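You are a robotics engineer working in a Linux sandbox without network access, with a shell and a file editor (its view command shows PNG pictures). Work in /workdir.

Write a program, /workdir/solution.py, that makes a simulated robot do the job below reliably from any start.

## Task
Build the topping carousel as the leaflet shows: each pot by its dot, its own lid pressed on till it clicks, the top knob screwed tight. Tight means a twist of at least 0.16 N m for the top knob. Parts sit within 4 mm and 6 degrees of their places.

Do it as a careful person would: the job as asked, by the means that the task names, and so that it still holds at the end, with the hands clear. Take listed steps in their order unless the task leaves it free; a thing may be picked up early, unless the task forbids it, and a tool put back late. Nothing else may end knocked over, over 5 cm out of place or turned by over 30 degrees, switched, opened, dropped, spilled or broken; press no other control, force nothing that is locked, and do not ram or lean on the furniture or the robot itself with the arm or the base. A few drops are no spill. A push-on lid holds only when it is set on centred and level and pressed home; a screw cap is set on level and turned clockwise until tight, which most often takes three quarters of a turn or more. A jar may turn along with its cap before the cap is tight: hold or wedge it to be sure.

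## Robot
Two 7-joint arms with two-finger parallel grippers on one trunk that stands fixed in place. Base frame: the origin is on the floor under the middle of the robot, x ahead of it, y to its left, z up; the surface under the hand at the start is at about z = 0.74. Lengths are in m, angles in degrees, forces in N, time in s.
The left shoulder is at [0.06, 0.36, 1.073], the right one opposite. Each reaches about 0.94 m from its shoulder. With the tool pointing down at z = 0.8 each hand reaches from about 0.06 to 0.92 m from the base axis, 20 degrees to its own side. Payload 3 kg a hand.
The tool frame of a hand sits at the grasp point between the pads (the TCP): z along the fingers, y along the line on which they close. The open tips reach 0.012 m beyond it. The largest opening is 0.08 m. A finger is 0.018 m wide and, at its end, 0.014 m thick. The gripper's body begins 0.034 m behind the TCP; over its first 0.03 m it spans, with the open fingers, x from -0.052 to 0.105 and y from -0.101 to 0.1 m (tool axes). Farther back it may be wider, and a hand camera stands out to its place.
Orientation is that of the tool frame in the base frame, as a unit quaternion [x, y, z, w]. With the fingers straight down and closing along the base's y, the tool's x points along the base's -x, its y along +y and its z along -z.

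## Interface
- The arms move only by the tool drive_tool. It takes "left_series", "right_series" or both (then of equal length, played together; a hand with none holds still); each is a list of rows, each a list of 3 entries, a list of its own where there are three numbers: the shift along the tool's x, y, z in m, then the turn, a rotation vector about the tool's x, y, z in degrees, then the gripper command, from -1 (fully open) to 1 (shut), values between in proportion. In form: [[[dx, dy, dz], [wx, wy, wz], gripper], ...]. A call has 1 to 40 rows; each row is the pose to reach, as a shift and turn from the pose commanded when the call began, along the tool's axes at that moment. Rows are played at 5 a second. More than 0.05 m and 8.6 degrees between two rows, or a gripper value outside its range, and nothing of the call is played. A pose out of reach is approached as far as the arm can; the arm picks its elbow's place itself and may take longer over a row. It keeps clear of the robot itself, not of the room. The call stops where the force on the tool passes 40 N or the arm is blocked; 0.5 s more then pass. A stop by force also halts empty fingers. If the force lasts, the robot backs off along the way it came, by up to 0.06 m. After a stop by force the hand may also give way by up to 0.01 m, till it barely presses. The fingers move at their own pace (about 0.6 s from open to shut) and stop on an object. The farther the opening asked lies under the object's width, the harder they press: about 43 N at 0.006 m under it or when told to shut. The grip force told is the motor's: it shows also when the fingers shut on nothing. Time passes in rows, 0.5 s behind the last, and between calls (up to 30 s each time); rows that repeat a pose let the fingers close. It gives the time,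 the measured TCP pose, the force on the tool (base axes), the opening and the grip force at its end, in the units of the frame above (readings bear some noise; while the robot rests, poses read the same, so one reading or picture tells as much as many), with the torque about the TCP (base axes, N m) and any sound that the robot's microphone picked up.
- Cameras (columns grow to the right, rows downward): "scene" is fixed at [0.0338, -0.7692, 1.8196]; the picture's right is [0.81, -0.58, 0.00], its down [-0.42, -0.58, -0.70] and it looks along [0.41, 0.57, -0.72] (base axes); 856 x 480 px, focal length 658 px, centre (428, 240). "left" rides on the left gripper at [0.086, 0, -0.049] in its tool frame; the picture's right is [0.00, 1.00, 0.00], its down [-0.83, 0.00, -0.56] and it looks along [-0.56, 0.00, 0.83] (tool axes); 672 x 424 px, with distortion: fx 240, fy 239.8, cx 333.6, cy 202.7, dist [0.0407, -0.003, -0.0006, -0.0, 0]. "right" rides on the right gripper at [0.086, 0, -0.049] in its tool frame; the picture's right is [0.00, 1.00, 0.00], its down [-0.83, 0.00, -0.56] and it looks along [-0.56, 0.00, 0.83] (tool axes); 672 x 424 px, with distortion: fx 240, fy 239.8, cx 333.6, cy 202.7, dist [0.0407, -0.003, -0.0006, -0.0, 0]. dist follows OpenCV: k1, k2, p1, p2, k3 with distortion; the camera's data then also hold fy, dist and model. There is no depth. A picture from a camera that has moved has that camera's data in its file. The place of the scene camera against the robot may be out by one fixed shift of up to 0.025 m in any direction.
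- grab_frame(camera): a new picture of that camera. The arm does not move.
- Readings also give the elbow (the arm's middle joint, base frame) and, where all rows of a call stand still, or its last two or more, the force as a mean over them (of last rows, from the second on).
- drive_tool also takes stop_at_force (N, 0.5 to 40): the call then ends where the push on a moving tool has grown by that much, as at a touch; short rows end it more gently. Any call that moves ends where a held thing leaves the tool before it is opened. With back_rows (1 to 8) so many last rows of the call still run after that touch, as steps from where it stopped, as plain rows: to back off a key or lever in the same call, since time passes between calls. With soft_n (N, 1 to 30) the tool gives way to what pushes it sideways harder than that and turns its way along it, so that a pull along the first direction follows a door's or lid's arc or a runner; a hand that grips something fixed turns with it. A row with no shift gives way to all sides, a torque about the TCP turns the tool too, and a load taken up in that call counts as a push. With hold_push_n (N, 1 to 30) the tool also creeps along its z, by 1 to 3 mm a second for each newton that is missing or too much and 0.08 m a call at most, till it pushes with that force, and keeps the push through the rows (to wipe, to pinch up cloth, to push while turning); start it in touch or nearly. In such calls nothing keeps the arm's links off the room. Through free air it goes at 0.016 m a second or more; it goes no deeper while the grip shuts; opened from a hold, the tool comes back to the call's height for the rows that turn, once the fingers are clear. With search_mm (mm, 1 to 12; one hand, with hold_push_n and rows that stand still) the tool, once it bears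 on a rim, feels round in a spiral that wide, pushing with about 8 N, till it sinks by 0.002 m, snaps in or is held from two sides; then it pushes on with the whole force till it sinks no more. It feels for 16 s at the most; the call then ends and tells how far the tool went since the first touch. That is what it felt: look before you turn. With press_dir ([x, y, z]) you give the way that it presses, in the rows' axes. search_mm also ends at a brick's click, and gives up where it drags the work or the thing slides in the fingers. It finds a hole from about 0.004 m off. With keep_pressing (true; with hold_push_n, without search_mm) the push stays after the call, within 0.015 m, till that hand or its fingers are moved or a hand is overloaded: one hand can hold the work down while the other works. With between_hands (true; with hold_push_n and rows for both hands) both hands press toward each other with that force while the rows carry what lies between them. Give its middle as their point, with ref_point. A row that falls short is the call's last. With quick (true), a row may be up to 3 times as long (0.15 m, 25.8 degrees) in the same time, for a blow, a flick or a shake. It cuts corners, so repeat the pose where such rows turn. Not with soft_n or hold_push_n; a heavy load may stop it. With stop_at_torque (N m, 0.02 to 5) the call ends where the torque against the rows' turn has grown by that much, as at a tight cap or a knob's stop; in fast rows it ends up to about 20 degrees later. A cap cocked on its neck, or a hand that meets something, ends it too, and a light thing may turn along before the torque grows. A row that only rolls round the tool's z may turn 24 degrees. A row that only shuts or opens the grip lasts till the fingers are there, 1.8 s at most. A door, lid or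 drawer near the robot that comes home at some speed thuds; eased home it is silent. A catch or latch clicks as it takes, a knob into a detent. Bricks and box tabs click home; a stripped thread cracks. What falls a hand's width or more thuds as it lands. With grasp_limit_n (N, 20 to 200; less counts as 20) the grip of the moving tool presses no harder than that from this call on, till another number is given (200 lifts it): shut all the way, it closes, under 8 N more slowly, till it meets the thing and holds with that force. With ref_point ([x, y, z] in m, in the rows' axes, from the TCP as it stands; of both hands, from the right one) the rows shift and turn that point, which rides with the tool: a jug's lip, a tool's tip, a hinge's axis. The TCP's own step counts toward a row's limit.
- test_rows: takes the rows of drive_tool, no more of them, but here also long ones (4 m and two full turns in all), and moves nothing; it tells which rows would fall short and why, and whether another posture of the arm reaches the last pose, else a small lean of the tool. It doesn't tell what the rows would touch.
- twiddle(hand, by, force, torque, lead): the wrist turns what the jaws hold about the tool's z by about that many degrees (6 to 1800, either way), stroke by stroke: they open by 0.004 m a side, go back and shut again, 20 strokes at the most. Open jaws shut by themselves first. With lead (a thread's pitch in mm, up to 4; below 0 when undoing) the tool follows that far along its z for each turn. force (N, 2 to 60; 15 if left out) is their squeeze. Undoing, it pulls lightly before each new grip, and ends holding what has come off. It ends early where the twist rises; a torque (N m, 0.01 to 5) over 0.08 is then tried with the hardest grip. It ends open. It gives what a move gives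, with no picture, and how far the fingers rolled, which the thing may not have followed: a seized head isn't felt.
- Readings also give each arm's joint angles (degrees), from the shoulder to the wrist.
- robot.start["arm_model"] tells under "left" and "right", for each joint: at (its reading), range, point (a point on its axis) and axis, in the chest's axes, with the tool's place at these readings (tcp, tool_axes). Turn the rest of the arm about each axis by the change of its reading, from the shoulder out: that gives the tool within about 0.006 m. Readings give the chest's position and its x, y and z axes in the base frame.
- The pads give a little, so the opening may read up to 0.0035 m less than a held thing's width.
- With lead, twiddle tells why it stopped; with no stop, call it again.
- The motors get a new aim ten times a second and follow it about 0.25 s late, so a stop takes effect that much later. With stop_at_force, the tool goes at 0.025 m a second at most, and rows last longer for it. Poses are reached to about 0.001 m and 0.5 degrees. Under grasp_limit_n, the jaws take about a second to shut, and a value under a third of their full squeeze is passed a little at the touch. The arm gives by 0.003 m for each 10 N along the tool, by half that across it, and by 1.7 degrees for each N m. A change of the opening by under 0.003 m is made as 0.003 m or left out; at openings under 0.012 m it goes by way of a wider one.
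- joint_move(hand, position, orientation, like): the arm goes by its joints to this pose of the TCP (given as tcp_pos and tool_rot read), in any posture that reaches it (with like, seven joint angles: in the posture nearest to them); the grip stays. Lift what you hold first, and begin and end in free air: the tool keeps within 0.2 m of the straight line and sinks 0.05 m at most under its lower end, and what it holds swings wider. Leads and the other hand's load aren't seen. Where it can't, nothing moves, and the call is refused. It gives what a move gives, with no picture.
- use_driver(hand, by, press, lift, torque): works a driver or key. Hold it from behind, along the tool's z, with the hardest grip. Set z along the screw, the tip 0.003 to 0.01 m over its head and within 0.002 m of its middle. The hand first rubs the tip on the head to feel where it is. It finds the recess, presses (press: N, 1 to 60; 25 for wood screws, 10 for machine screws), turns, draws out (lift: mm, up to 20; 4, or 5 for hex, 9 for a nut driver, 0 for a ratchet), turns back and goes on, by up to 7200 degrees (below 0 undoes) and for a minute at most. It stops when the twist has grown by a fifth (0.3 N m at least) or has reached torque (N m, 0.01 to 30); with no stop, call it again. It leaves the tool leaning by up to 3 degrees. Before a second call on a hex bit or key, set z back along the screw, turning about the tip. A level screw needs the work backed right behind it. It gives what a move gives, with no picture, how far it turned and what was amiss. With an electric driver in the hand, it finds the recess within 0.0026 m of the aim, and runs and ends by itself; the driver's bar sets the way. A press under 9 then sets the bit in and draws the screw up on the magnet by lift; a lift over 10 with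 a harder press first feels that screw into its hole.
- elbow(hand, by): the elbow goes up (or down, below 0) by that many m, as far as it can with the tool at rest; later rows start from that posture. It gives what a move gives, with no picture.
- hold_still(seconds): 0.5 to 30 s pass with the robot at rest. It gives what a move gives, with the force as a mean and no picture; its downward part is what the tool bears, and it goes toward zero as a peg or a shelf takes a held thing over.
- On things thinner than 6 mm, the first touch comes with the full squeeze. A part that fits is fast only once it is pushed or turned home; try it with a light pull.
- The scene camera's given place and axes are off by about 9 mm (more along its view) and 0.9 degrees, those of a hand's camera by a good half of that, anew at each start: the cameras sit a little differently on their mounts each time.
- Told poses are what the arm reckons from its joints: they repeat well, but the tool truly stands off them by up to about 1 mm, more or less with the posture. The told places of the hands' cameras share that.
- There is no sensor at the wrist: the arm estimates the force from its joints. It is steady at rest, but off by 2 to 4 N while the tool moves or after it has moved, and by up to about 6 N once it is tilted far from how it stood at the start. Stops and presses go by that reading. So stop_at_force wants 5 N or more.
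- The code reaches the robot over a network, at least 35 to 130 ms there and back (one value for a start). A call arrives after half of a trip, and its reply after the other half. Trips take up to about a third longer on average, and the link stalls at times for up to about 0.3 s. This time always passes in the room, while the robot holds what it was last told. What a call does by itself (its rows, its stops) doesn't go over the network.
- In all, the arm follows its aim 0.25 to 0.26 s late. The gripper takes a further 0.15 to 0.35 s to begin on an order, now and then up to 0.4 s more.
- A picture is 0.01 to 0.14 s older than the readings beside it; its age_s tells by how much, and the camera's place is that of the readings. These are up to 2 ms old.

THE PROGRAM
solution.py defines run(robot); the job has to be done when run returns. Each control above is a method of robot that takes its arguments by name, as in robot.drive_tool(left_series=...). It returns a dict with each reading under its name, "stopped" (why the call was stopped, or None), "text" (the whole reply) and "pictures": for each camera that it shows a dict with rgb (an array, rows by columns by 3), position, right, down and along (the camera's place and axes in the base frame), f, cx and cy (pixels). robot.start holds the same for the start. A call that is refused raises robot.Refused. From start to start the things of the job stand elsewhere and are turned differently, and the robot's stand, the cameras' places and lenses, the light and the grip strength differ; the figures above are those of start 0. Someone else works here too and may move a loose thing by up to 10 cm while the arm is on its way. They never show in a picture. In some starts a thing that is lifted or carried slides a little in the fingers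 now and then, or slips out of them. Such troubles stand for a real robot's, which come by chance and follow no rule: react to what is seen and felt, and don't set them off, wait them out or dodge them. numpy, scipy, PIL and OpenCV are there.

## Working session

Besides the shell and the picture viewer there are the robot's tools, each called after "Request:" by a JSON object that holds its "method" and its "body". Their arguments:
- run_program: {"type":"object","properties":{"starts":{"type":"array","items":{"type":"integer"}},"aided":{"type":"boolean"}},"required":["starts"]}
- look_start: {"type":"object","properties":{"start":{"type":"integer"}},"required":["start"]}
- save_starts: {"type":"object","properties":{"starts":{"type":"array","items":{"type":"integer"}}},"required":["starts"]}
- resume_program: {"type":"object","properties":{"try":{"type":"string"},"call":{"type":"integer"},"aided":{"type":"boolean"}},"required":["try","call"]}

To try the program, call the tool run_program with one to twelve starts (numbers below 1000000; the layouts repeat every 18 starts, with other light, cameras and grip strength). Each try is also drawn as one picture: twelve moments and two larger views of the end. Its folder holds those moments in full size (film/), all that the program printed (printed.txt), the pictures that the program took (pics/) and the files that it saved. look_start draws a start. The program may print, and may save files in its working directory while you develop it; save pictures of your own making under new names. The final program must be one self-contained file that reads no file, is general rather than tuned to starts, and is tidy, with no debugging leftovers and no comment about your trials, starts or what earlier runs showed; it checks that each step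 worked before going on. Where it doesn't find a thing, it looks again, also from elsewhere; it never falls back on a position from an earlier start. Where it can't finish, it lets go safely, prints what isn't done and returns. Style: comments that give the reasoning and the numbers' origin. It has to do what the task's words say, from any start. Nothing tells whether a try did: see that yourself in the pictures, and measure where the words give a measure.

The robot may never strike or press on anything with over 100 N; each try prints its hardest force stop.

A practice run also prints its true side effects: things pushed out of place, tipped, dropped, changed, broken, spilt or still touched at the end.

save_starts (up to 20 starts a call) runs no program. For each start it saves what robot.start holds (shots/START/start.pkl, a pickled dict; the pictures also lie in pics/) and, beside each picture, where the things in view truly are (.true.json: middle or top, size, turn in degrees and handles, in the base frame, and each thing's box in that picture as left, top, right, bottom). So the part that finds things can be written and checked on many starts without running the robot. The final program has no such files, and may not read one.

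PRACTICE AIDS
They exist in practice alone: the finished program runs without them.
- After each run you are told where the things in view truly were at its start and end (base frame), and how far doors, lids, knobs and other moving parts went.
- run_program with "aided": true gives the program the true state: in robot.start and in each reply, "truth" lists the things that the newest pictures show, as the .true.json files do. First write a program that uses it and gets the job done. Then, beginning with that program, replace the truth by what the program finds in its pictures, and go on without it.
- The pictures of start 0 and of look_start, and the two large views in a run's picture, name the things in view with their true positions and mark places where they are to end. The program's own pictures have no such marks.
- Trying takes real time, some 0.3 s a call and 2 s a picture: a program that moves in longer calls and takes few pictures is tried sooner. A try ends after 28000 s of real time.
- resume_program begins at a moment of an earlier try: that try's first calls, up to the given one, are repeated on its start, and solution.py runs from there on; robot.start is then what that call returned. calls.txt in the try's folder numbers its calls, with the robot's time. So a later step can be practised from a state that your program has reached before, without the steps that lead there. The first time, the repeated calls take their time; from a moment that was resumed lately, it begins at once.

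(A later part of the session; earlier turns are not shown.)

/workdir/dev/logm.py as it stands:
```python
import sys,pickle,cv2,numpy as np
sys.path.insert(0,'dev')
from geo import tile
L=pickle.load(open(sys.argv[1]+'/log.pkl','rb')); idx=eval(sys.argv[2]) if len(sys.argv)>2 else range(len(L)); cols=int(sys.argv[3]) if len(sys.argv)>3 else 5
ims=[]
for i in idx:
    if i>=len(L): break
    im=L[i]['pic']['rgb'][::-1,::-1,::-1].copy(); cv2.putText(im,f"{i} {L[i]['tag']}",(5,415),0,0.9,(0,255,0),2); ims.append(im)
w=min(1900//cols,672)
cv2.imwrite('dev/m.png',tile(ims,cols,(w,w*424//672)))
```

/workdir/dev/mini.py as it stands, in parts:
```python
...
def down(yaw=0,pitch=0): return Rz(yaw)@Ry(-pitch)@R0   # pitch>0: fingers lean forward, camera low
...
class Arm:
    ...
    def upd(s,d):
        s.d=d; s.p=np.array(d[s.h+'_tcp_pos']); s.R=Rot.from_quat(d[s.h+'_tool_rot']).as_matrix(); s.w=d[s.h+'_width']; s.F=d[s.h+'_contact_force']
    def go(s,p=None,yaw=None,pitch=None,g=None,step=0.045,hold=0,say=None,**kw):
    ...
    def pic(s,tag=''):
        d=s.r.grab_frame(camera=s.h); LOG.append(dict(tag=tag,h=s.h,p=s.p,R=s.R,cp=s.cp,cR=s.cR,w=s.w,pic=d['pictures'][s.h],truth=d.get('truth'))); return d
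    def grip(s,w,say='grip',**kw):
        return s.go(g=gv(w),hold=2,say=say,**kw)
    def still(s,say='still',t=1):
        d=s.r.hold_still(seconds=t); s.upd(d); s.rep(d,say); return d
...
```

View /workdir/dev/m.png

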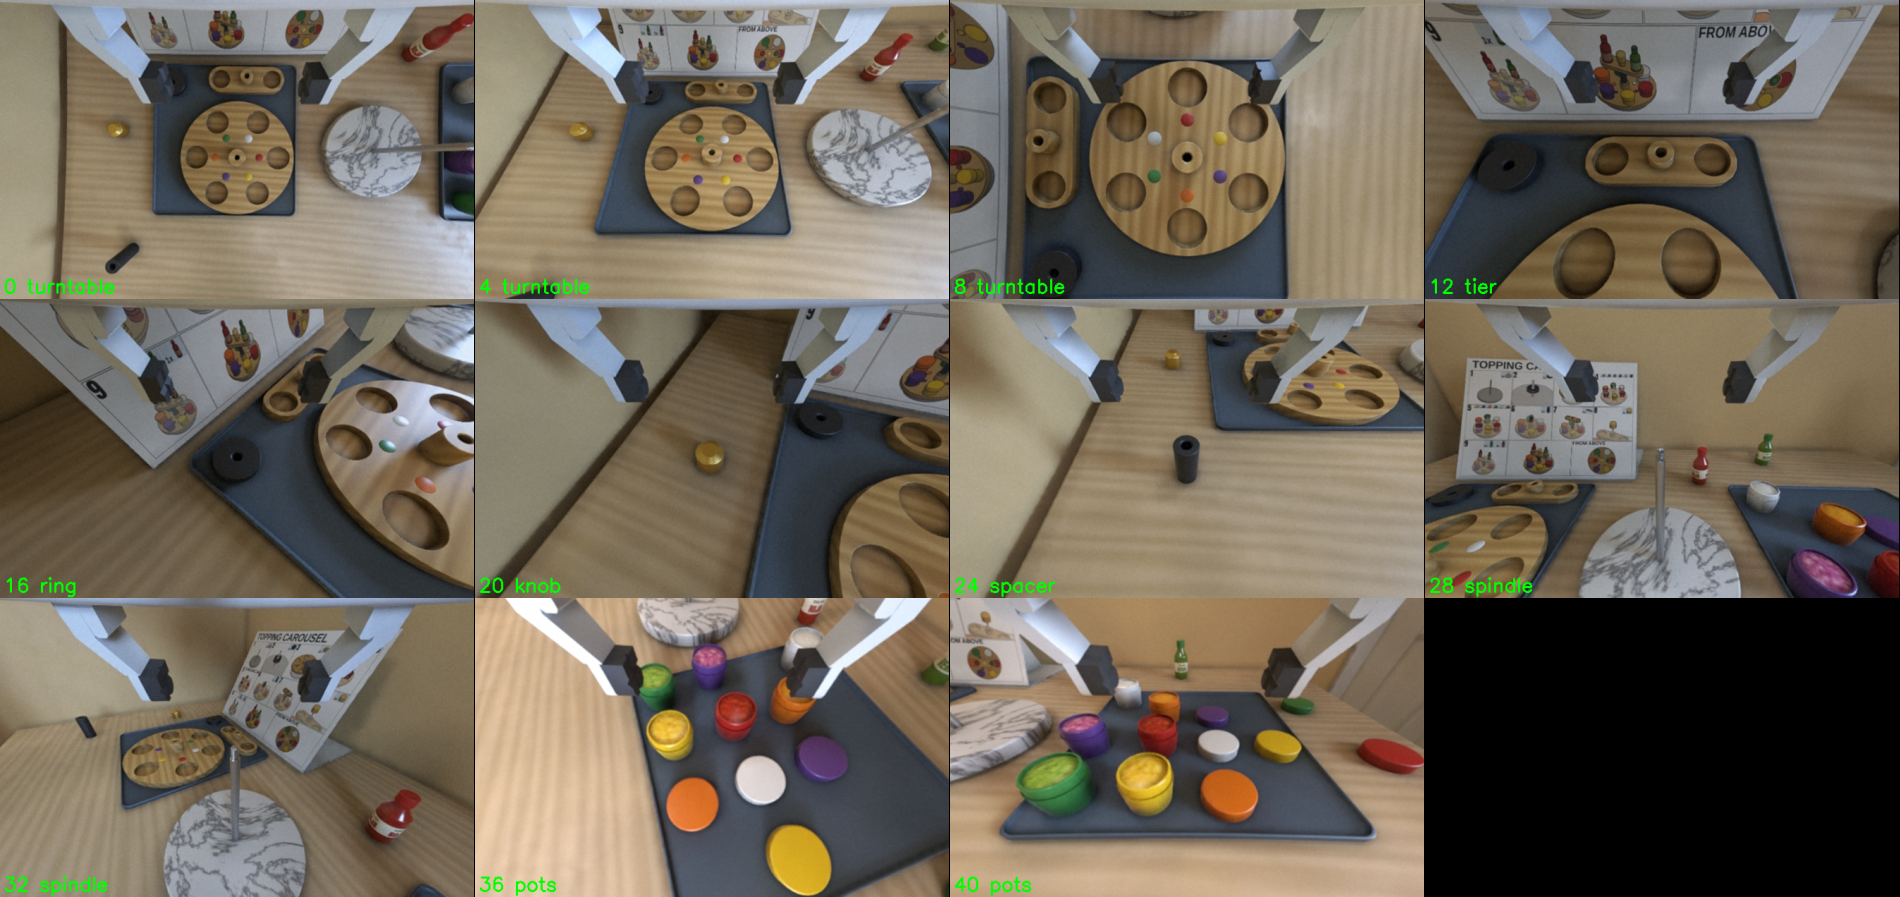

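```bash
cd /workdir; python3 - <<'E'
import json
T={}
for c in ['scene','left','right']:
    for t in json.load(open(f'shots/0/pics/000_{c}.true.json'))['things']: T[t['name']]=t
for n,t in T.items(): print(n,t)
E
python3 - <<'E'
import pickle
d=pickle.load(open('/workdir/shots/0/start.pkl','rb'))
print(d.keys()); print(d['arm_model']['left']); print(d['text'][:1500])
E
grep -n "^S" solution.py
```

```text
marble foot {'name': 'marble foot', 'centre': [0.622, 0.129, 0.829], 'size': [0.19, 0.19, 0.179], 'yaw': 70.0, 'tilt': 0, 'foot_top_z': [0.74, 0.919], 'box': [581, 76, 704, 215]}
bearing ring {'name': 'bearing ring', 'centre': [0.766, 0.548, 0.75], 'size': [0.054, 0.054, 0.012], 'yaw': -90.0, 'tilt': 0, 'foot_top_z': [0.744, 0.756]}
turntable {'name': 'turntable', 'centre': [0.606, 0.408, 0.764], 'size': [0.24, 0.24, 0.04], 'yaw': -90.0, 'tilt': 0, 'foot_top_z': [0.744, 0.784]}
salsa pot {'name': 'salsa pot', 'centre': [0.603, -0.144, 0.765], 'size': [0.052, 0.052, 0.043], 'yaw': -90.0, 'tilt': 0, 'foot_top_z': [0.744, 0.787], 'box': [447, 121, 501, 167]}
sour cream pot {'name': 'sour cream pot', 'centre': [0.747, -0.064, 0.765], 'size': [0.052, 0.052, 0.043], 'yaw': 23.0, 'tilt': 0, 'foot_top_z': [0.744, 0.787], 'box': [472, 210, 517, 249]}
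guacamole pot {'name': 'guacamole pot', 'centre': [0.521, -0.062, 0.765], 'size': [0.052, 0.052, 0.043], 'yaw': -90.0, 'tilt': 0, 'foot_top_z': [0.744, 0.787], 'box': [537, 40, 622, 99]}
cheese dip pot {'name': 'cheese dip pot', 'centre': [0.685, -0.144, 0.765], 'size': [0.052, 0.052, 0.043], 'yaw': -90.0, 'tilt': 0, 'foot_top_z': [0.744, 0.787], 'box': [433, 177, 477, 218]}
pickled onion pot {'name': 'pickled onion pot', 'centre': [0.602, -0.049, 0.765], 'size': [0.052, 0.052, 0.043], 'yaw': 31.0, 'tilt': 0, 'foot_top_z': [0.744, 0.787], 'box': [518, 119, 585, 167]}
sweet corn pot {'name': 'sweet corn pot', 'centre': [0.521, -0.144, 0.765], 'size': [0.052, 0.052, 0.043], 'yaw': -90.0, 'tilt': 0, 'foot_top_z': [0.744, 0.787], 'box': [466, 43, 534, 99]}
spacer column {'name': 'spacer column', 'centre': [0.406, 0.632, 0.77], 'size': [0.026, 0.026, 0.06], 'yaw': -39.0, 'tilt': 0, 'foot_top_z': [0.74, 0.8]}
bottle tier {'name': 'bottle tier', 'centre': [0.773, 0.39, 0.759], 'size': [0.16, 0.054, 0.03], 'yaw': -90.0, 'tilt': 0, 'foot_top_z': [0.744, 0.774]}
red sauce bottle {'name': 'red sauce bottle', 'centre': [0.833, 0.039, 0.785], 'size': [0.036, 0.036, 0.09], 'yaw': -138.0, 'tilt': 0, 'foot_top_z': [0.74, 0.83], 'box': [514, 249, 571, 302]}
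green sauce bottle {'name': 'green sauce bottle', 'centre': [0.934, -0.163, 0.785], 'size': [0.036, 0.036, 0.09], 'yaw': -77.0, 'tilt': 0, 'foot_top_z': [0.74, 0.83], 'box': [399, 282, 426, 331]}
red lid {'name': 'red lid', 'centre': [0.589, -0.446, 0.747], 'size': [0.056, 0.056, 0.015], 'yaw': -128.0, 'tilt': 0, 'foot_top_z': [0.74, 0.755], 'box': [222, 104, 267, 148]}
white lid {'name': 'white lid', 'centre': [0.603, -0.226, 0.751], 'size': [0.056, 0.056, 0.015], 'yaw': -90.0, 'tilt': 0, 'foot_top_z': [0.744, 0.759], 'box': [384, 118, 429, 161]}
green lid {'name': 'green lid', 'centre': [0.738, -0.401, 0.747], 'size': [0.056, 0.056, 0.015], 'yaw': -67.0, 'tilt': 0, 'foot_top_z': [0.74, 0.755], 'box': [272, 199, 306, 231]}
dict_keys(['stopped', 'text', 'time_s', 'left_tcp_pos', 'left_tool_rot', 'left_contact_force', 'left_torque', 'left_width', 'left_grasp_force', 'left_joint angles', 'left_elbow', 'right_tcp_pos', 'right_tool_rot', 'right_contact_force', 'right_torque', 'right_width', 'right_grasp_force', 'right_joint angles', 'right_elbow', 'chest position', 'chest axes', 'pictures', 'arm_model'])
{'at': [9.27, -11.19, 6.12, 130.11, 1.31, 61.11, 14.67], 'range': [[-164.0, 164.0], [-99.0, 99.0], [-164.0, 164.0], [6.0, 174.0], [-164.0, 164.0], [-33.0, 179.0], [-209.0, 119.0]], 'point': [[0.06, 0.36, 0.0], [0.06, 0.36, 0.0], [-0.0005, 0.3699, 0.31], [0.0775, 0.3482, 0.3259], [0.4407, 0.2514, 0.212], [0.4407, 0.2514, 0.212], [0.5257, 0.2293, 0.1049]], 'axis': [[0.0, 0.0, -1.0], [0.1612, 0.9869, 0.0], [0.1915, -0.0313, -0.981], [0.2635, 0.9644, 0.0207], [-0.8465, 0.2209, 0.4844], [0.2529, 0.9675, 0.0007], [0.0012, -0.0011, 1.0]], 'slides': [False, False, False, False, False, False, False], 'tcp': [0.5256, 0.2294, 0.0049], 'tool_axes': [[-1.0, -0.0004, 0.0012], [-0.0004, 1.0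, 0.0011], [-0.0012, 0.0011, -1.0]]}
time_s: 0.0
left_tcp_pos: [0.5255, 0.2297, 1.0778]
left_tool_rot: [0.0, 1.0, 0.001, -0.001]
left_contact_force: [0.0, 0.0, 0.0]
left_torque: [0.0, 0.0, 0.0]
left_width: 0.08
left_grasp_force: 0.0
left_joint angles: [9.3, -11.2, 6.1, 130.1, 1.3, 61.1, 14.7]
left_elbow: [0.077, 0.3479, 1.3989]
right_tcp_pos: [0.5709, -0.3238, 1.0318]
right_tool_rot: [0.0, 1.0, -0.001, 0.0]
right_contact_force: [0.0, 0.0, 0.0]
right_torque: [0.0, 0.0, 0.0]
right_width: 0.08
right_grasp_force: 0.0
right_joint angles: [2.0, -3.5, 2.0, 128.8, 0.1, 54.7, 4.0]
right_elbow: [0.123, -0.355, 1.393]
chest position: [-0.0002, 0.0001, 1.0729]
chest axes: [[1.0, 0.0004, 0.0], [-0.0004, 1.0, 0.0], [0.0, 0.0, 1.0]]
54:S=np.array([0.6213,0.129])
```

```bash
cd /workdir; cat dev/mini.py > solution.py; cat >> solution.py <<'E'
S=np.array([0.6213,0.129])
def P(xy,z): return np.array([xy[0],xy[1],z])
def thread(L,tag,under,zend,err=(0,0)):
    L.go(P(S+err,0.919+under+0.01),hold=1); L.pic(tag+' above')
    d=L.go(P(S+err,max(0.919+under-0.03,zend)),step=0.002,stop_at_force=6,say=tag+' enter')
    if d['stopped'] and L.cp[2]>0.919+under-0.02:
        d=L.go(hold=1,hold_push_n=10,search_mm=4,press_dir=(L.cR.T@[0,0,-1]).tolist(),say='search')
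    L.pic(tag+' entered')
    d=L.go(P(L.cp,zend),step=0.003,stop_at_force=8,say=tag+' lower'); L.pic(tag+' low')
def well(a): return S+0.087*np.array([np.cos(np.radians(a)),np.sin(np.radians(a))])
def pot(L,c,y0,a,y1,z0=0.744):
    w=well(a)
    L.go(P(c,0.93),y0,0); L.grip(0.07); L.go(P(c,0.83)); L.pic('pot'); L.go(P(c,z0+0.034),step=0.02,hold=1); L.grip(0); L.pic('pot held'); under=0.034
    L.go(P(c,0.9)); L.go(P(w,0.9),y1); L.pic('pot above'); L.go(P(w,0.79+under+0.004),hold=1); L.pic('pot above')
    L.go(P(w,0.772+under),step=0.0015,stop_at_force=5,say='pot down'); L.pic('pot in'); L.grip(0.07); L.go(P(w,0.9)); L.pic('pot placed')
def lid(L,c,y0,a,y1,err=(0,0)):
    w=well(a)+err
    L.go(P(c,0.9),y0,0); L.go(P(c,0.82)); L.grip(0.075); L.pic('lid'); L.go(P(c,0.76),step=0.02,hold=1); L.grip(0); L.pic('lid held')
    L.go(P(c,0.9)); L.go(P(w,0.9),y1); L.pic('lid above'); L.go(P(w,0.845),hold=1); L.pic('lid above')
    L.go(P(w,0.82),step=0.001,stop_at_force=6,say='lid touch'); L.pic('lid touch')
    for f in (8,14,20,26,30): L.go(hold=6,hold_push_n=f,say=f'push {f}')
    L.pic('lid pressed'); L.grip(0.075); L.cp=L.p.copy(); L.go(P(w,0.9)); L.pic('lid placed')
def main(robot):
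    L=Arm(robot,'left'); R=Arm(robot,'right')
    R.go([0.25,-0.75,1.1],-60)
    L.go([0.6,0.45,0.97],-130,0,g=-1)
    c=[0.7649,0.5476]
    L.go(P(c,0.83),-130,-40); L.pic('ring'); L.grip(0.07); L.go(P(c,0.775)); L.go(P(c,0.7615),step=0.002,hold=1,say='ring down'); L.pic('ring'); L.grip(0); L.pic('ring held')
    under=L.cp[2]-0.744
    L.go(P(c,0.96)); L.pic('ring held'); L.go(P(S,0.96),-130); print(L.d['left_joint angles'])
    thread(L,'ring',under,0.824); L.grip(0.07); L.pic('ring placed'); L.go(P(S,0.97))
    c=[0.6047,0.4074]
    L.go(P(c,0.97),-115); L.go(P(c,0.84)); L.pic('tt'); L.go(P(c,0.7765),step=0.02,hold=1); L.grip(0); L.pic('tt held'); under=L.cp[2]-0.744;  print(L.d['left_joint angles'])
    L.go(P(c,0.98)); L.pic('tt held'); L.go(P(S,0.98)); print(L.d['left_joint angles'])
    thread(L,'tt',under,0.822); L.grip(0.06); L.still(); L.pic('tt placed'); L.go(P(S,0.98)); L.pic('tt placed')
    L.go([0.5,0.1,1.0],-60,0); print(L.d['left_joint angles'])
    pot(L,[0.5200,-0.1445],-45,210,30)
    pot(L,[0.5200,-0.0625],-45,150,-30)
    lid(L,[0.520,-0.2265],-45,210,30)
    lid(L,[0.602,-0.2265],-45,150,-30,(0.002,0))
    L.go(P(L.cp,1.0))
    c=[0.4052,0.6304]
    L.go(P(c,1.0),-90,0); L.go(P(c,0.86),-90,-38); L.pic('spacer'); L.go(P(c,0.785),step=0.02,hold=1); L.grip(0); L.pic('spacer held'); under=0.045; print(L.d['left_joint angles'])
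    L.go(P(c,1.0)); L.go(P(S,1.0),-120); thread(L,'spacer',under,0.855); L.grip(0.06); L.pic('spacer placed'); L.go(P(S,1.0))
    c=[0.7719,0.3895]
    L.go(P(c,1.0),-90,0); L.go(P(c,0.85),0,0); L.pic('tier'); L.go(P(c,0.7725),step=0.02,hold=1); L.grip(0); L.pic('tier held'); under=0.0285
    L.go(P(c,0.98)); L.go(P(S,0.98)); thread(L,'tier',under,0.89); L.grip(0.06); L.pic('tier placed'); L.go(P(S,1.0)); L.pic('tier placed')
    c=[0.6619,0.6615]
    L.go(P(c,1.0)); L.go(P(c,0.83)); L.pic('knob'); L.go(P(c,0.756),step=0.02,hold=1); L.grip(0); L.pic('knob held'); under=0.016
    L.go(P(c,0.98)); L.go(P(S,0.98)); L.go(P(S,0.945),hold=1); L.pic('knob above')
    L.go(P(S,0.915),step=0.001,stop_at_force=5,say='knob touch'); L.pic('knob touch')
    for k in range(3):
        d=robot.twiddle(hand='left',by=720,force=20,torque=0.25,lead=1.0); L.upd(d); print(d['text']); L.pic('twiddled')
    L.cp=L.p.copy(); L.cR=L.R.copy(); L.grip(0.07); L.go(P(S,1.05)); L.pic('knob done')
    c=[0.832,0.0385]
    L.go(P(c,1.05),-20,25); L.go(P(c,0.89)); L.pic('bottle'); L.grip(0.05); L.go(P(c,0.822),step=0.02,hold=1); L.grip(0); L.pic('bottle held'); under=0.082
    w=S+[0,0.054]
    L.go(P(c,1.04)); L.go(P(w,1.04),0); L.pic('bottle above'); L.go(P(w,0.895+under),hold=1); L.go(P(w,0.87+under),step=0.001,stop_at_force=5,say='bottle down'); L.pic('bottle in'); L.grip(0.05); L.go(P(w,1.08)); L.pic('done')
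E
```

```text
(no output)
```

Request:
{"method": "run_program", "body": {"starts": [0]}}

```text
start 0: the program ran to its end; ended at 422 s after 198 calls; force stops 1, the hardest at 40 N; side effects: none; picture: runs/009_start0/film.png
truly, at the start (base frame, m): marble foot middle [0.622, 0.129, 0.829], turned 70.0 degrees; bearing ring middle [0.766, 0.548, 0.75], turned -90.0 degrees; turntable middle [0.606, 0.408, 0.764], turned -90.0 degrees; salsa pot middle [0.603, -0.144, 0.765], turned -90.0 degrees; sour cream pot middle [0.747, -0.064, 0.765], turned 23.0 degrees; guacamole pot middle [0.521, -0.062, 0.765], turned -90.0 degrees; cheese dip pot middle [0.685, -0.144, 0.765], turned -90.0 degrees; pickled onion pot middle [0.602, -0.049, 0.765], turned 31.0 degrees; sweet corn pot middle [0.521, -0.144, 0.765], turned -90.0 degrees; spacer column middle [0.406, 0.632, 0.77], turned -39.0 degrees; bottle tier middle [0.773, 0.39, 0.759], turned -90.0 degrees; red sauce bottle middle [0.833, 0.039, 0.785], turned -138.0 degrees; green sauce bottle middle [0.934, -0.163, 0.785], turned -77.0 degrees; red lid middle [0.589, -0.446, 0.747], turned -128.0 degrees; white lid middle [0.603, -0.226, 0.751], turned -90.0 degrees; green lid middle [0.738, -0.401, 0.747], turned -67.0 degrees
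truly, at the end (base frame, m): marble foot middle [0.622, 0.129, 0.829], turned 70.0 degrees; turntable middle [0.623, 0.129, 0.796], turned -88.0 degrees; salsa pot middle [0.604, -0.145, 0.765], turned -90.0 degrees; sour cream pot middle [0.748, -0.065, 0.765], turned 23.0 degrees; guacamole pot middle [0.547, 0.171, 0.802], turned -65.0 degrees; cheese dip pot middle [0.686, -0.145, 0.765], turned -90.0 degrees; pickled onion pot middle [0.603, -0.05, 0.765], turned 31.0 degrees; sweet corn pot middle [0.549, 0.083, 0.802], turned -21.0 degrees; spacer column middle [0.622, 0.13, 0.846], turned -70.0 degrees; bottle tier middle [0.622, 0.129, 0.89], turned -86.0 degrees; red sauce bottle middle [0.833, 0.039, 0.785], turned -138.0 degrees; green sauce bottle middle [0.934, -0.163, 0.785], turned -77.0 degrees; red lid middle [0.589, -0.446, 0.747], turned -128.0 degrees; white lid middle [0.602, -0.23, 0.751], turned -90.0 degrees; green lid middle [0.738, -0.401, 0.747], turned -67.0 degrees; orange lid middle [0.549, 0.083, 0.82], turned -16.0 degrees
ached as far as the arm can: row 1 (row 1: joint 7 at its end (1 is at the shoulder); short by 0.015 m and 7.0 degrees)
grip left t 413.9 cmd [0.6212 0.1295 0.9261] -> [0.6212 0.1294 0.926 ] F [-2.1, -1.4, -0.3] T [-0.11, -0.17, 0.08] w 0.0503 gf 0.0 left hand out of reach, approached as far as the arm can: row 1 (row 1: joint 7 at its end (1 is at the shoulder); short by 0.0 m and 7.0 degrees)
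 left t 414.7 cmd [0.832  0.0385 0.822 ] -> [0.6212 0.1294 0.9261] F [-2.1, -1.3, -0.2] T [-0.11, -0.17, 0.08] w 0.0503 gf 0.1 left hand out of reach, approached as far as the arm can: row 1 (row 1: joint 7 at its end (1 is at the shoulder); short by 0.017 m and 7.0 degrees)
grip left t 416.3 cmd [0.6212 0.1294 0.9261] -> [0.6221 0.1294 0.9261] F [1.0, -3.1, 0.0] T [-0.15, -0.15, 0.09] w 0.0309 gf 42.3 left hand out of reach, approached as far as the arm can: row 1 (row 1: joint 7 at its end (1 is at the shoulder); short by 0.0 m and 7.0 degrees)
 left t 417.2 cmd [0.832  0.0385 1.04  ] -> [0.6221 0.1294 0.9261] F [1.2, -3.1, 0.0] T [-0.15, -0.14, 0.08] w 0.0309 gf 42.5 left hand out of reach, approached as far as the arm can: row 1 (row 1: joint 7 at its end (1 is at the shoulder); short by 0.017 m and 7.0 degrees)
 left t 417.9 cmd [0.6213 0.183  1.04  ] -> [0.622  0.1294 0.9261] F [1.1, -3.1, 0.1] T [-0.16, -0.14, 0.08] w 0.0309 gf 43.4 left hand out of reach, approached as far as the arm can: row 1 (row 1: joint 7 at its end (1 is at the shoulder); short by 0.007 m and 5.0 degrees)
 left t 418.8 cmd [0.6213 0.183  0.977 ] -> [0.622  0.1294 0.9261] F [1.0, -2.9, 0.1] T [-0.18, -0.16, 0.09] w 0.0309 gf 43.1 left hand out of reach, approached as far as the arm can: row 1 (row 1: joint 7 at its end (1 is at the shoulder); short by 0.006 m and 7.0 degrees)
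bottle down left t 419.9 cmd [0.6213 0.183  0.952 ] -> [0.6221 0.1294 0.9261] F [-2.3, -1.1, 0.1] T [-0.16, -0.16, 0.1] w 0.0309 gf 42.9 stopped in row 2 (left hand): touch
grip left t 421.2 cmd [0.622  0.1294 0.9261] -> [0.6221 0.1294 0.9261] F [-2.4, -0.8, 0.1] T [-0.18, -0.18, 0.09] w 0.0499 gf 0.1 left hand out of reach, approached as far as the arm can: row 1 (row 1: joint 7 at its end (1 is at the shoulder); short by 0.0 m and 7.0 degrees)
 left t 422.0 cmd [0.6213 0.183  1.08  ] -> [0.6221 0.1294 0.9261] F [-2.4, -0.6, 0.2] T [-0.2, -0.19, 0.09] w 0.0499 gf 0.1 left hand out of reach, approached as far as the arm can: row 1 (row 1: joint 7 at its end (1 is at the shoulder); short by 0.014 m and 7.0 degrees)
```

```bash
cd /workdir; grep -v "^grip" runs/009_start0/printed.txt | grep -v "joint 7 at its end" | sed 's/cmd \[[^]]*\] //' | cut -c1-420 | grep -v "^right_\|^chest\|^left_elbow"; python3 -c "
import pickle
L=pickle.load(open(f'runs/009_start0/log.pkl','rb')); print([(i,l['tag']) for i,l in enumerate(L)])"
```

```text
ring down left t 14.1 -> [0.7649 0.547  0.7616] F [-1.1, -2.6, 0.0] T [0.1, 0.0, 0.07] w 0.0701 gf 0.1 
[73.1, 23.2, -45.4, 118.5, -35.1, 43.5, -73.2]
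ring enter left t 24.7 -> [0.6213 0.1281 0.9221] F [-0.1, -2.0, -0.7] T [0.0, 0.15, 0.2] w 0.0519 gf 43.1 stopped in row 15 (left hand): touch
search left t 37.3 -> [0.6212 0.1285 0.8419] F [-2.0, -2.9, 0.1] T [-0.01, 0.01, 0.21] w 0.0519 gf 43.3 
ring lower left t 39.2 -> [0.6217 0.1291 0.8242] F [-1.5, -1.3, 0.9] T [-0.19, -0.01, 0.15] w 0.0519 gf 42.5 
[48.1, 44.6, -48.1, 129.8, -46.1, 10.0, -57.4]
[70.9, 25.1, -43.0, 110.7, -27.4, 57.4, -68.4]
tt enter left t 59.9 -> [0.6214 0.1289 0.9214] F [0.1, -0.4, -3.8] T [-0.07, -0.03, 0.1] w 0.0338 gf 43.3 
tt lower left t 67.4 -> [0.6217 0.1288 0.8227] F [-0.4, 0.2, -4.6] T [-0.07, -0.05, 0.13] w 0.0338 gf 43.1 
still left t 70.7 cmd None -> [0.6218 0.1288 0.8228] F [-0.6, -0.2, -2.6] T [0.07, -0.12, 0.09] w 0.0597 gf 0.2 
[71.2, -1.4, -40.5, 131.0, -1.2, 50.3, -28.4]
pot down left t 92.3 -> [0.5471 0.0855 0.8147] F [-0.4, -2.5, 0.8] T [0.2, -0.08, 0.2] w 0.0503 gf 41.8 stopped in row 12 (left hand): touch
pot down left t 110.5 -> [0.5464 0.1719 0.813 ] F [-1.3, -1.3, 1.6] T [-0.04, -0.23, 0.12] w 0.0499 gf 41.6 stopped in row 13 (left hand): touch
lid touch left t 132.4 -> [0.5469 0.0852 0.8295] F [-1.0, -2.5, 1.3] T [0.05, -0.08, 0.17] w 0.054 gf 42.8 stopped in row 21 (left hand): touch
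push 8 left t 134.4 -> [0.5466 0.0849 0.829 ] F [-1.0, -2.5, 8.8] T [0.09, -0.15, 0.18] w 0.054 gf 42.9 
push 14 left t 136.4 -> [0.5476 0.0841 0.8281] F [-1.1, -2.4, 13.3] T [0.08, -0.05, 0.19] w 0.054 gf 42.6 
push 20 left t 138.4 -> [0.5473 0.0836 0.827 ] F [-2.6, -2.6, 19.9] T [0.14, -0.05, 0.22] w 0.054 gf 43.5 heard: snap
push 26 left t 140.4 -> [0.5476 0.0833 0.8268] F [-2.0, -3.1, 24.8] T [0.15, -0.05, 0.19] w 0.054 gf 42.5 
push 30 left t 142.4 -> [0.5482 0.083  0.827 ] F [-2.3, -2.5, 28.8] T [0.14, 0.02, 0.21] w 0.054 gf 43.3 
 left t 145.9 -> [0.5434 0.088  0.8853] F [-0.5, -0.4, -2.0] T [-0.09, -0.14, 0.05] w 0.075 gf 0.1 
 left t 148.7 -> [ 0.6006 -0.2234  0.8859] F [-1.8, -1.0, 0.0] T [-0.12, -0.1, 0.06] w 0.075 gf 0.1 
 left t 149.7 -> [ 0.6003 -0.2237  0.8071] F [-2.0, 0.1, -0.1] T [-0.25, -0.35, 0.13] w 0.075 gf 0.1 
 left t 152.3 -> [ 0.6016 -0.2249  0.7554] F [-4.2, 3.6, 15.5] T [0.01, -0.08, 0.16] w 0.075 gf 0.1 
lid touch left t 162.8 -> [0.5485 0.1719 0.8344] F [-1.2, -1.3, 0.9] T [0.0, -0.07, 0.16] w 0.0 gf 30.1 stopped in row 14 (left hand): touch
push 8 left t 164.8 -> [0.5486 0.1725 0.8337] F [-2.4, -0.5, 7.3] T [-0.04, -0.14, 0.15] w 0.0 gf 29.5 
push 14 left t 166.8 -> [0.5485 0.1725 0.8336] F [-4.4, 0.9, 13.7] T [-0.13, -0.15, 0.14] w 0.0 gf 30.1 
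push 20 left t 168.8 -> [0.5488 0.1723 0.8335] F [-5.2, 0.7, 18.8] T [-0.14, -0.16, 0.12] w 0.0 gf 30.2 
push 26 left t 170.8 -> [0.5487 0.1722 0.8334] F [-7.3, 2.9, 26.6] T [-0.11, -0.15, 0.16] w 0.0 gf 30.3 
push 30 left t 172.8 -> [0.5487 0.1723 0.8333] F [-8.2, 3.1, 29.1] T [-0.1, -0.16, 0.16] w 0.0 gf 29.8 
 left t 176.7 -> [0.5466 0.1722 0.8866] F [-0.8, -1.5, -1.5] T [-0.09, -0.17, 0.07] w 0.0755 gf 0.1 
 left t 177.9 -> [0.5464 0.1726 0.9871] F [-1.6, -1.9, -0.4] T [-0.06, -0.15, 0.1] w 0.0755 gf 0.1 
 left t 181.6 -> [0.4057 0.6297 0.9867] F [-2.1, -1.5, 0.2] T [-0.1, -0.21, 0.19] w 0.0755 gf 0.0 
 left t 184.3 -> [0.4042 0.6301 0.8471] F [-0.2, 0.8, -0.1] T [-0.11, -0.21, -0.01] w 0.0755 gf 0.1 
 left t 185.9 -> [0.4045 0.6299 0.7709] F [0.3, -0.6, -0.9] T [-0.05, -0.04, -0.01] w 0.0755 gf 0.1 
[89.9, -36.9, -126.0, 145.6, -112.3, 57.6, -32.8]
 left t 189.9 -> [0.4044 0.63   0.9867] F [-0.4, 1.2, -1.2] T [-0.16, -0.24, -0.09] w 0.025 gf 43.1 
 left t 193.1 -> [0.6204 0.1286 0.987 ] F [-0.2, -0.3, -1.0] T [-0.08, -0.04, 0.04] w 0.0249 gf 42.8 
 left t 194.1 -> [0.6198 0.1286 0.961 ] F [-0.6, -1.1, 0.0] T [-0.04, -0.03, -0.06] w 0.0249 gf 43.1 
spacer enter left t 198.1 -> [0.6207 0.1288 0.9358] F [1.7, -1.5, -2.0] T [0.16, 0.0, 0.13] w 0.0249 gf 43.3 stopped in row 16 (left hand): touch
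spacer lower left t 204.1 -> [0.6208 0.129  0.8563] F [3.2, -1.5, 1.8] T [-0.15, 0.09, 0.03] w 0.0249 gf 42.8 
tier enter left t 224.4 -> [0.6199 0.1293 0.9348] F [-0.1, -1.2, -1.3] T [-0.05, -0.11, 0.1] w 0.025 gf 41.8 stopped in row 15 (left hand): touch
search left t 232.8 -> [0.6208 0.1296 0.9051] F [-2.8, 0.2, 0.7] T [-0.29, -0.31, 0.12] w 0.025 gf 41.1 the left tool went since the first touch: [0.0007, 0.0002, 0.0001]|stopped in row 2 (left hand): it sank and bears again, or is held from two sides; the commanded pose is now the measured one
tier lower left t 234.0 -> [0.621  0.1299 0.9052] F [-2.8, -0.1, 0.7] T [-0.27, -0.35, 0.13] w 0.025 gf 41.6 stopped in row 3 (left hand): touch
 left t 247.5 -> [0.6643 0.6624 0.9781] F [-2.5, -0.6, -2.3] T [-0.09, -0.32, 0.09] w 0.0313 gf 43.0 
knob touch left t 255.1 -> [0.6235 0.1295 0.932 ] F [-1.3, -2.1, 1.5] T [0.04, -0.13, 0.16] w 0.0313 gf 43.3 stopped in row 15 (left hand): touch
time_s: 298.5
left_tcp_pos: [0.6217, 0.1296, 0.9298]
left_tool_rot: [1.0, -0.005, -0.003, -0.001]
left_contact_force: [-2.5, -1.6, -1.4]
left_mean force: [-2.45, -1.35, -1.49]
left_torque: [0.01, -0.35, 0.12]
left_width: 0.0483
left_grasp_force: 0.0
left_joint angles: [9.1, 20.5, 13.9, 113.5, -6.6, 47.1, -154.0]
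stops so far: 1, the hardest at 40 N
fingers rolled: 720.0
strokes: 5
time_s: 351.9
left_tcp_pos: [0.6215, 0.1294, 0.9271]
left_tool_rot: [1.0, -0.012, -0.007, -0.004]
left_contact_force: [-1.5, -1.3, 0.7]
left_mean force: [-1.47, -1.11, 0.65]
left_torque: [-0.04, -0.08, 0.11]
left_width: 0.0483
left_grasp_force: 0.1
left_joint angles: [-2.9, 22.7, 26.8, 113.0, -13.7, 48.3, -149.9]
stops so far: 1, the hardest at 40 N
fingers rolled: 720.0
strokes: 5
time_s: 405.7
left_tcp_pos: [0.6215, 0.1295, 0.9253]
left_tool_rot: [1.0, -0.015, -0.005, -0.01]
left_contact_force: [-1.1, -0.1, 0.9]
left_mean force: [-1.09, 0.08, 0.9]
left_torque: [-0.2, -0.07, 0.11]
left_width: 0.0481
left_grasp_force: 0.0
left_joint angles: [-6.9, 23.9, 31.2, 112.7, -17.4, 48.9, -147.7]
stops so far: 1, the hardest at 40 N
fingers rolled: 720.0
strokes: 5
bottle down left t 419.9 -> [0.6221 0.1294 0.9261] F [-2.3, -1.1, 0.1] T [-0.16, -0.16, 0.1] w 0.0309 gf 42.9 stopped in row 2 (left hand): touch
[(0, 'ring'), (1, 'ring'), (2, 'ring held'), (3, 'ring held'), (4, 'ring above'), (5, 'ring entered'), (6, 'ring low'), (7, 'ring placed'), (8, 'tt'), (9, 'tt held'), (10, 'tt held'), (11, 'tt above'), (12, 'tt entered'), (13, 'tt low'), (14, 'tt placed'), (15, 'tt placed'), (16, 'pot'), (17, 'pot held'), (18, 'pot above'), (19, 'pot above'), (20, 'pot in'), (21, 'pot placed'), (22, 'pot'), (23, 'pot held'), (24, 'pot above'), (25, 'pot above'), (26, 'pot in'), (27, 'pot placed'), (28, 'lid'), (29, 'lid held'), (30, 'lid above'), (31, 'lid above'), (32, 'lid touch'), (33, 'lid pressed'), (34, 'lid placed'), (35, 'lid'), (36, 'lid held'), (37, 'lid above'), (38, 'lid above'), (39, 'lid touch'), (40, 'lid pressed'), (41, 'lid placed'), (42, 'spacer'), (43, 'spacer held'), (44, 'spacer above'), (45, 'spacer entered'),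 (46, 'spacer low'), (47, 'spacer placed'), (48, 'tier'), (49, 'tier held'), (50, 'tier above'), (51, 'tier entered'), (52, 'tier low'), (53, 'tier placed'), (54, 'tier placed'), (55, 'knob'), (56, 'knob held'), (57, 'knob above'), (58, 'knob touch'), (59, 'twiddled'), (60, 'twiddled'), (61, 'twiddled'), (62, 'knob done'), (63, 'bottle'), (64, 'bottle held'), (65, 'bottle above'), (66, 'bottle in'), (67, 'done')]
```

```bash
cd /workdir; grep -n -A3 "^push 30" runs/009_start0/printed.txt | cut -c1-250; python3 dev/logm.py runs/009_start0 "[2,4,5,7,10,11,13,15,17,19,20,21]" 4; cp dev/m.png dev/m2.png;  python3 dev/logm.py runs/009_start0 "[29,31,33,34,44,47,50,54,57,58,59,61]" 4
```

```text
32:push 30 left t 142.4 cmd [0.5476 0.0833 0.8268] -> [0.5482 0.083  0.827 ] F [-2.3, -2.5, 28.8] T [0.14, 0.02, 0.21] w 0.054 gf 43.3 
33-grip left t 145.0 cmd [0.5482 0.083  0.827 ] -> [0.548  0.0829 0.8277] F [0.4, -1.5, -2.1] T [-0.04, -0.01, 0.17] w 0.075 gf 0.0 
34- left t 145.9 cmd [0.546  0.0855 0.9   ] -> [0.5434 0.088  0.8853] F [-0.5, -0.4, -2.0] T [-0.09, -0.14, 0.05] w 0.075 gf 0.1 
35- left t 148.7 cmd [ 0.602  -0.2265  0.9   ] -> [ 0.6006 -0.2234  0.8859] F [-1.8, -1.0, 0.0] T [-0.12, -0.1, 0.06] w 0.075 gf 0.1 
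--
45:push 30 left t 172.8 cmd [0.5487 0.1722 0.8334] -> [0.5487 0.1723 0.8333] F [-8.2, 3.1, 29.1] T [-0.1, -0.16, 0.16] w 0.0 gf 29.8 
46-grip left t 175.7 cmd [0.5487 0.1723 0.8333] -> [0.5491 0.1726 0.8342] F [-1.5, -1.1, -0.7] T [-0.09, -0.25, 0.16] w 0.0755 gf 0.0 
47- left t 176.7 cmd [0.548  0.1725 0.9   ] -> [0.5466 0.1722 0.8866] F [-0.8, -1.5, -1.5] T [-0.09, -0.17, 0.07] w 0.0755 gf 0.1 
48- left t 177.9 cmd [0.548  0.1725 1.    ] -> [0.5464 0.1726 0.9871] F [-1.6, -1.9, -0.4] T [-0.06, -0.15, 0.1] w 0.0755 gf 0.1 
```

View /workdir/dev/m2.png

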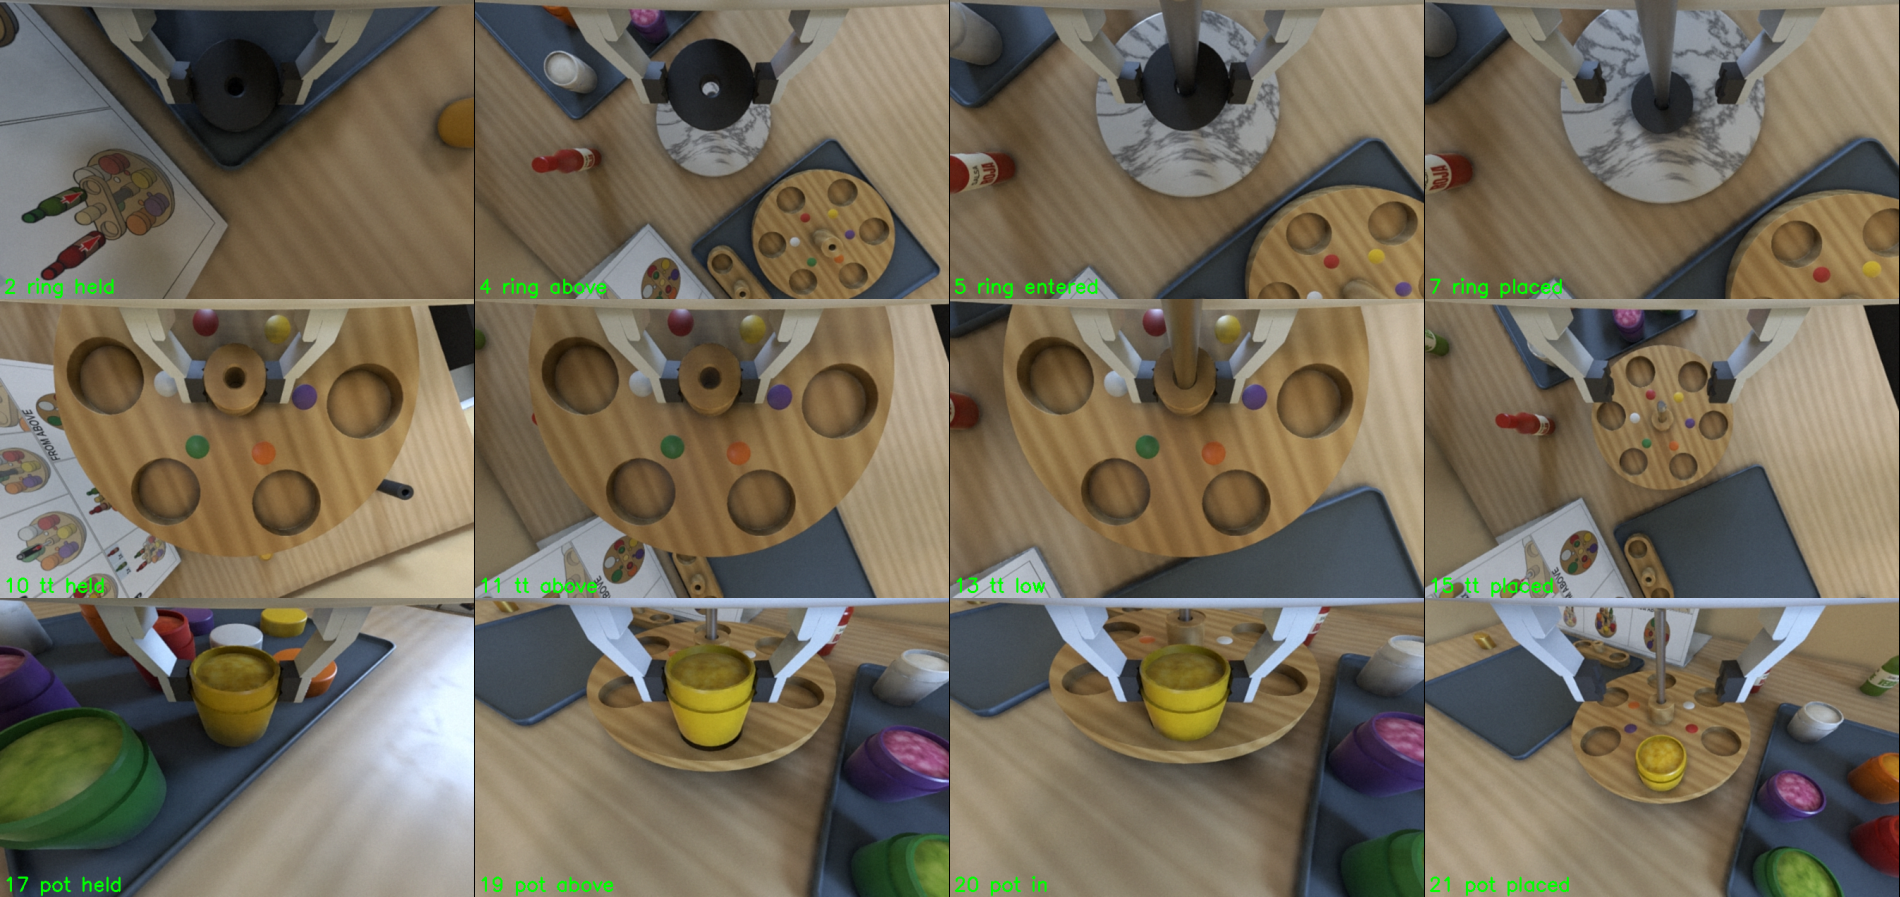

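View /workdir/dev/m.png

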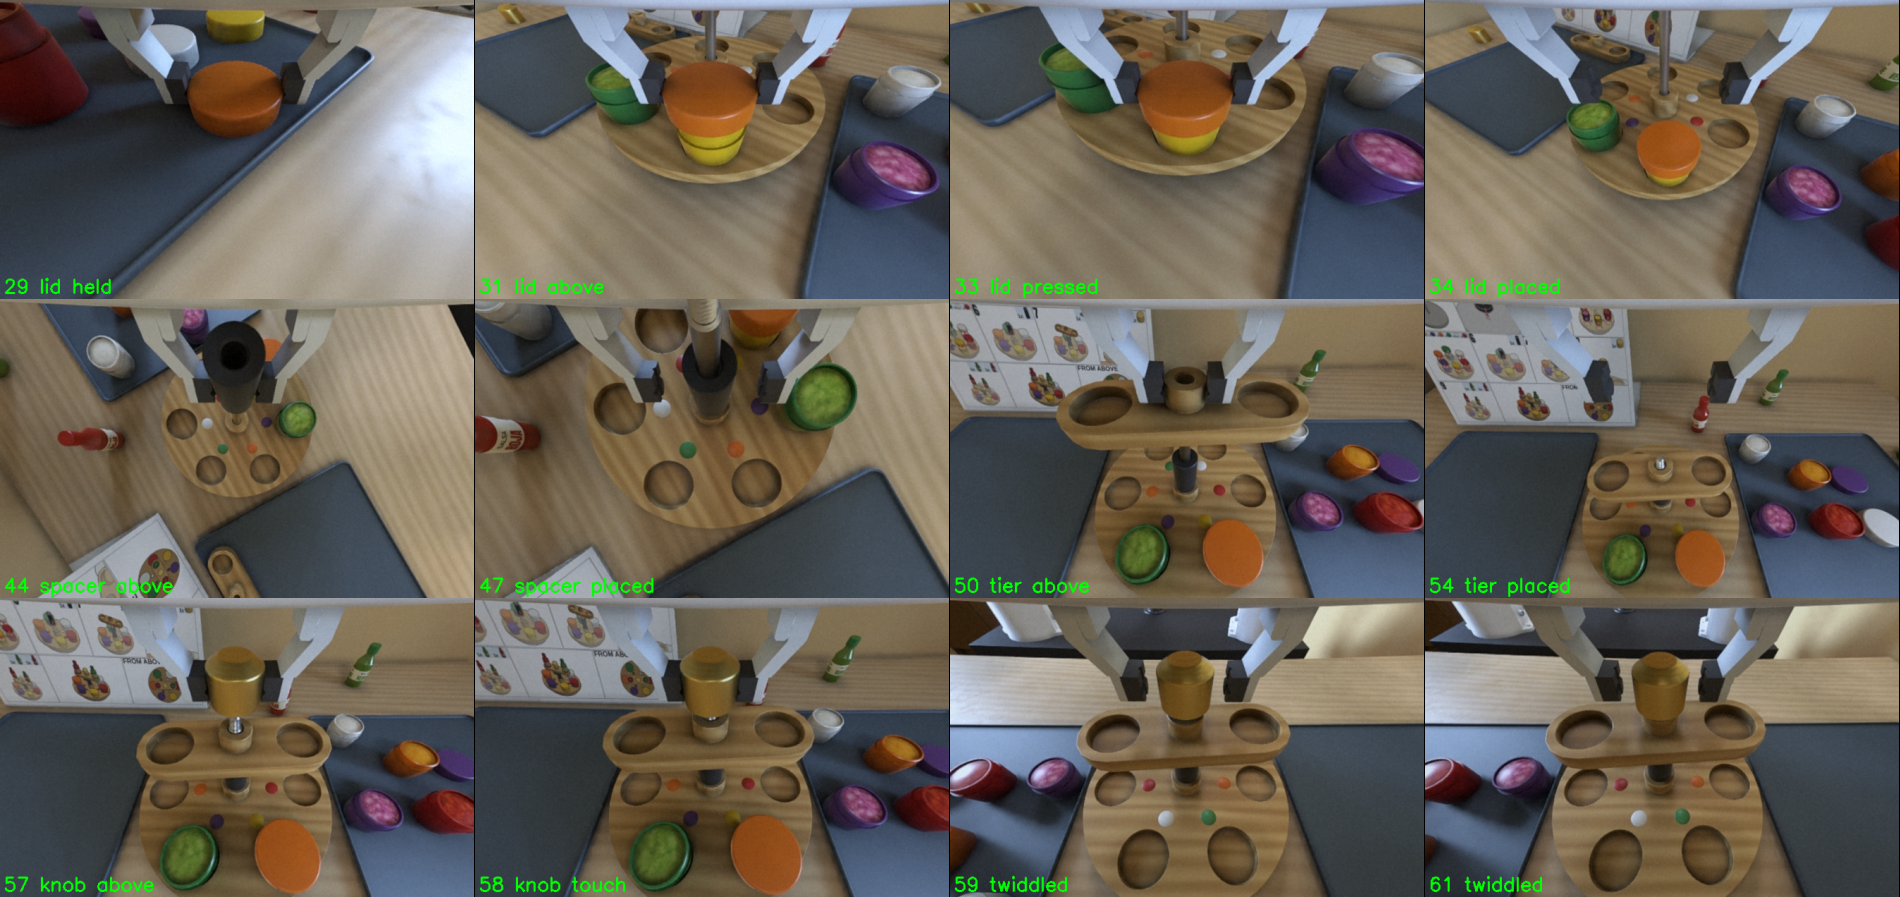

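```bash
cd /workdir; grep -n twiddle runs/009_start0/calls.txt | cut -c1-200; ls -la --time-style=full-iso runs/009_start0 | head -20; ls -la --time-style=full-iso solution.py
cat dev/mini.py > solution.py; cat >> solution.py <<'E'
S=np.array([0.6213,0.129])
def P(xy,z): return np.array([xy[0],xy[1],z])
def main(robot):
    L=Arm(robot,'left')
    for k in range(3):
        d=robot.twiddle(hand='left',by=720,force=20,torque=0.25,lead=1.0); L.upd(d); print(d['text'], {k:v for k,v in d.items() if not k.startswith(('left','right','text','chest'))}); L.pic('twiddled')
        if d['stopped'] or abs(d.get('fingers rolled',0))<700: break
    L.cp=L.p.copy(); L.cR=L.R.copy(); x=L.R[:,0]; L.yaw=np.degrees(np.arctan2(-x[1],-x[0])); 
    if L.yaw>90: L.yaw-=360
    print(L.yaw)
    L.grip(0.07); L.go(P(S,1.05)); L.pic('knob done'); L.cp=L.p.copy()
    L.go(P(S,1.05),-20)
    c=[0.832,0.0385]
    L.go(P(c,1.05),-20,25); L.go(P(c,0.89)); L.pic('bottle'); L.grip(0.05); L.go(P(c,0.822),step=0.02,hold=1); L.grip(0); L.pic('bottle held'); under=0.082
    w=S+[-0.003,0.054]
    L.go(P(c,1.04)); L.go(P(w,1.04),0); L.pic('bottle above'); L.go(P(w,0.895+under),hold=1); L.go(P(w,0.87+under),step=0.001,stop_at_force=5,say='bottle down'); L.pic('bottle in'); L.grip(0.05); L.go(P(w,1.08)); L.pic('done')
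    for p,y,t in (([0.934,-0.163,0.822],12,(30,35,40,45,50,60)),):
        R=Arm(robot,'right')
        for pt in t:
            print(pt,robot.test_rows(right_series=[[(R.R.T@(np.array(p)-R.p)).tolist(),Rot.from_matrix(R.R.T@down(y,pt)).as_rotvec(degrees=True).tolist(),-1]])['text'])
    R.go([0.6,-0.3,1.0],10,0); 
    for x in np.arange(0.8,0.92,0.01):
        print(x,robot.test_rows(right_series=[[(R.R.T@(np.array([x,-0.36,0.76])-R.p)).tolist(),[0,0,0],-1]])['text'])
    R.go([0.7,-0.36,0.9],0,0); R.go([0.95,-0.36,0.9],0,0); print(R.d['right_joint angles'],R.p)
E
```

```text
174:174 298.5 s twiddle
176:176 351.9 s twiddle
178:178 405.7 s twiddle
total 58308
drwxr-xr-x  4 agent agent     4096 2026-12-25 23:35:56.327353029 +0000 .
drwxr-xr-x 10 agent agent     4096 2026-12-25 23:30:58.443366407 +0000 ..
-rw-r--r--  1 agent agent     4370 1970-01-01 00:00:00.000000000 +0000 calls.txt
drwxr-xr-x  2 agent agent     4096 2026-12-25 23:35:56.307353030 +0000 film
-rw-r--r--  1 agent agent  1474280 1970-01-01 00:00:00.000000000 +0000 film.png
-rw-r--r--  1 agent agent 58181325 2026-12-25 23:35:44.211353573 +0000 log.pkl
drwxr-xr-x  2 agent agent     4096 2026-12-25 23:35:44.127189052 +0000 pics
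-rw-r--r--  1 agent agent    15184 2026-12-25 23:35:43.537314541 +0000 printed.txt
-rw-r--r--  1 agent agent     7828 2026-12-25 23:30:58.448918591 +0000 solution.py
-rw-r--r-- 1 agent agent 7828 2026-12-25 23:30:47.567577645 +0000 solution.py
```

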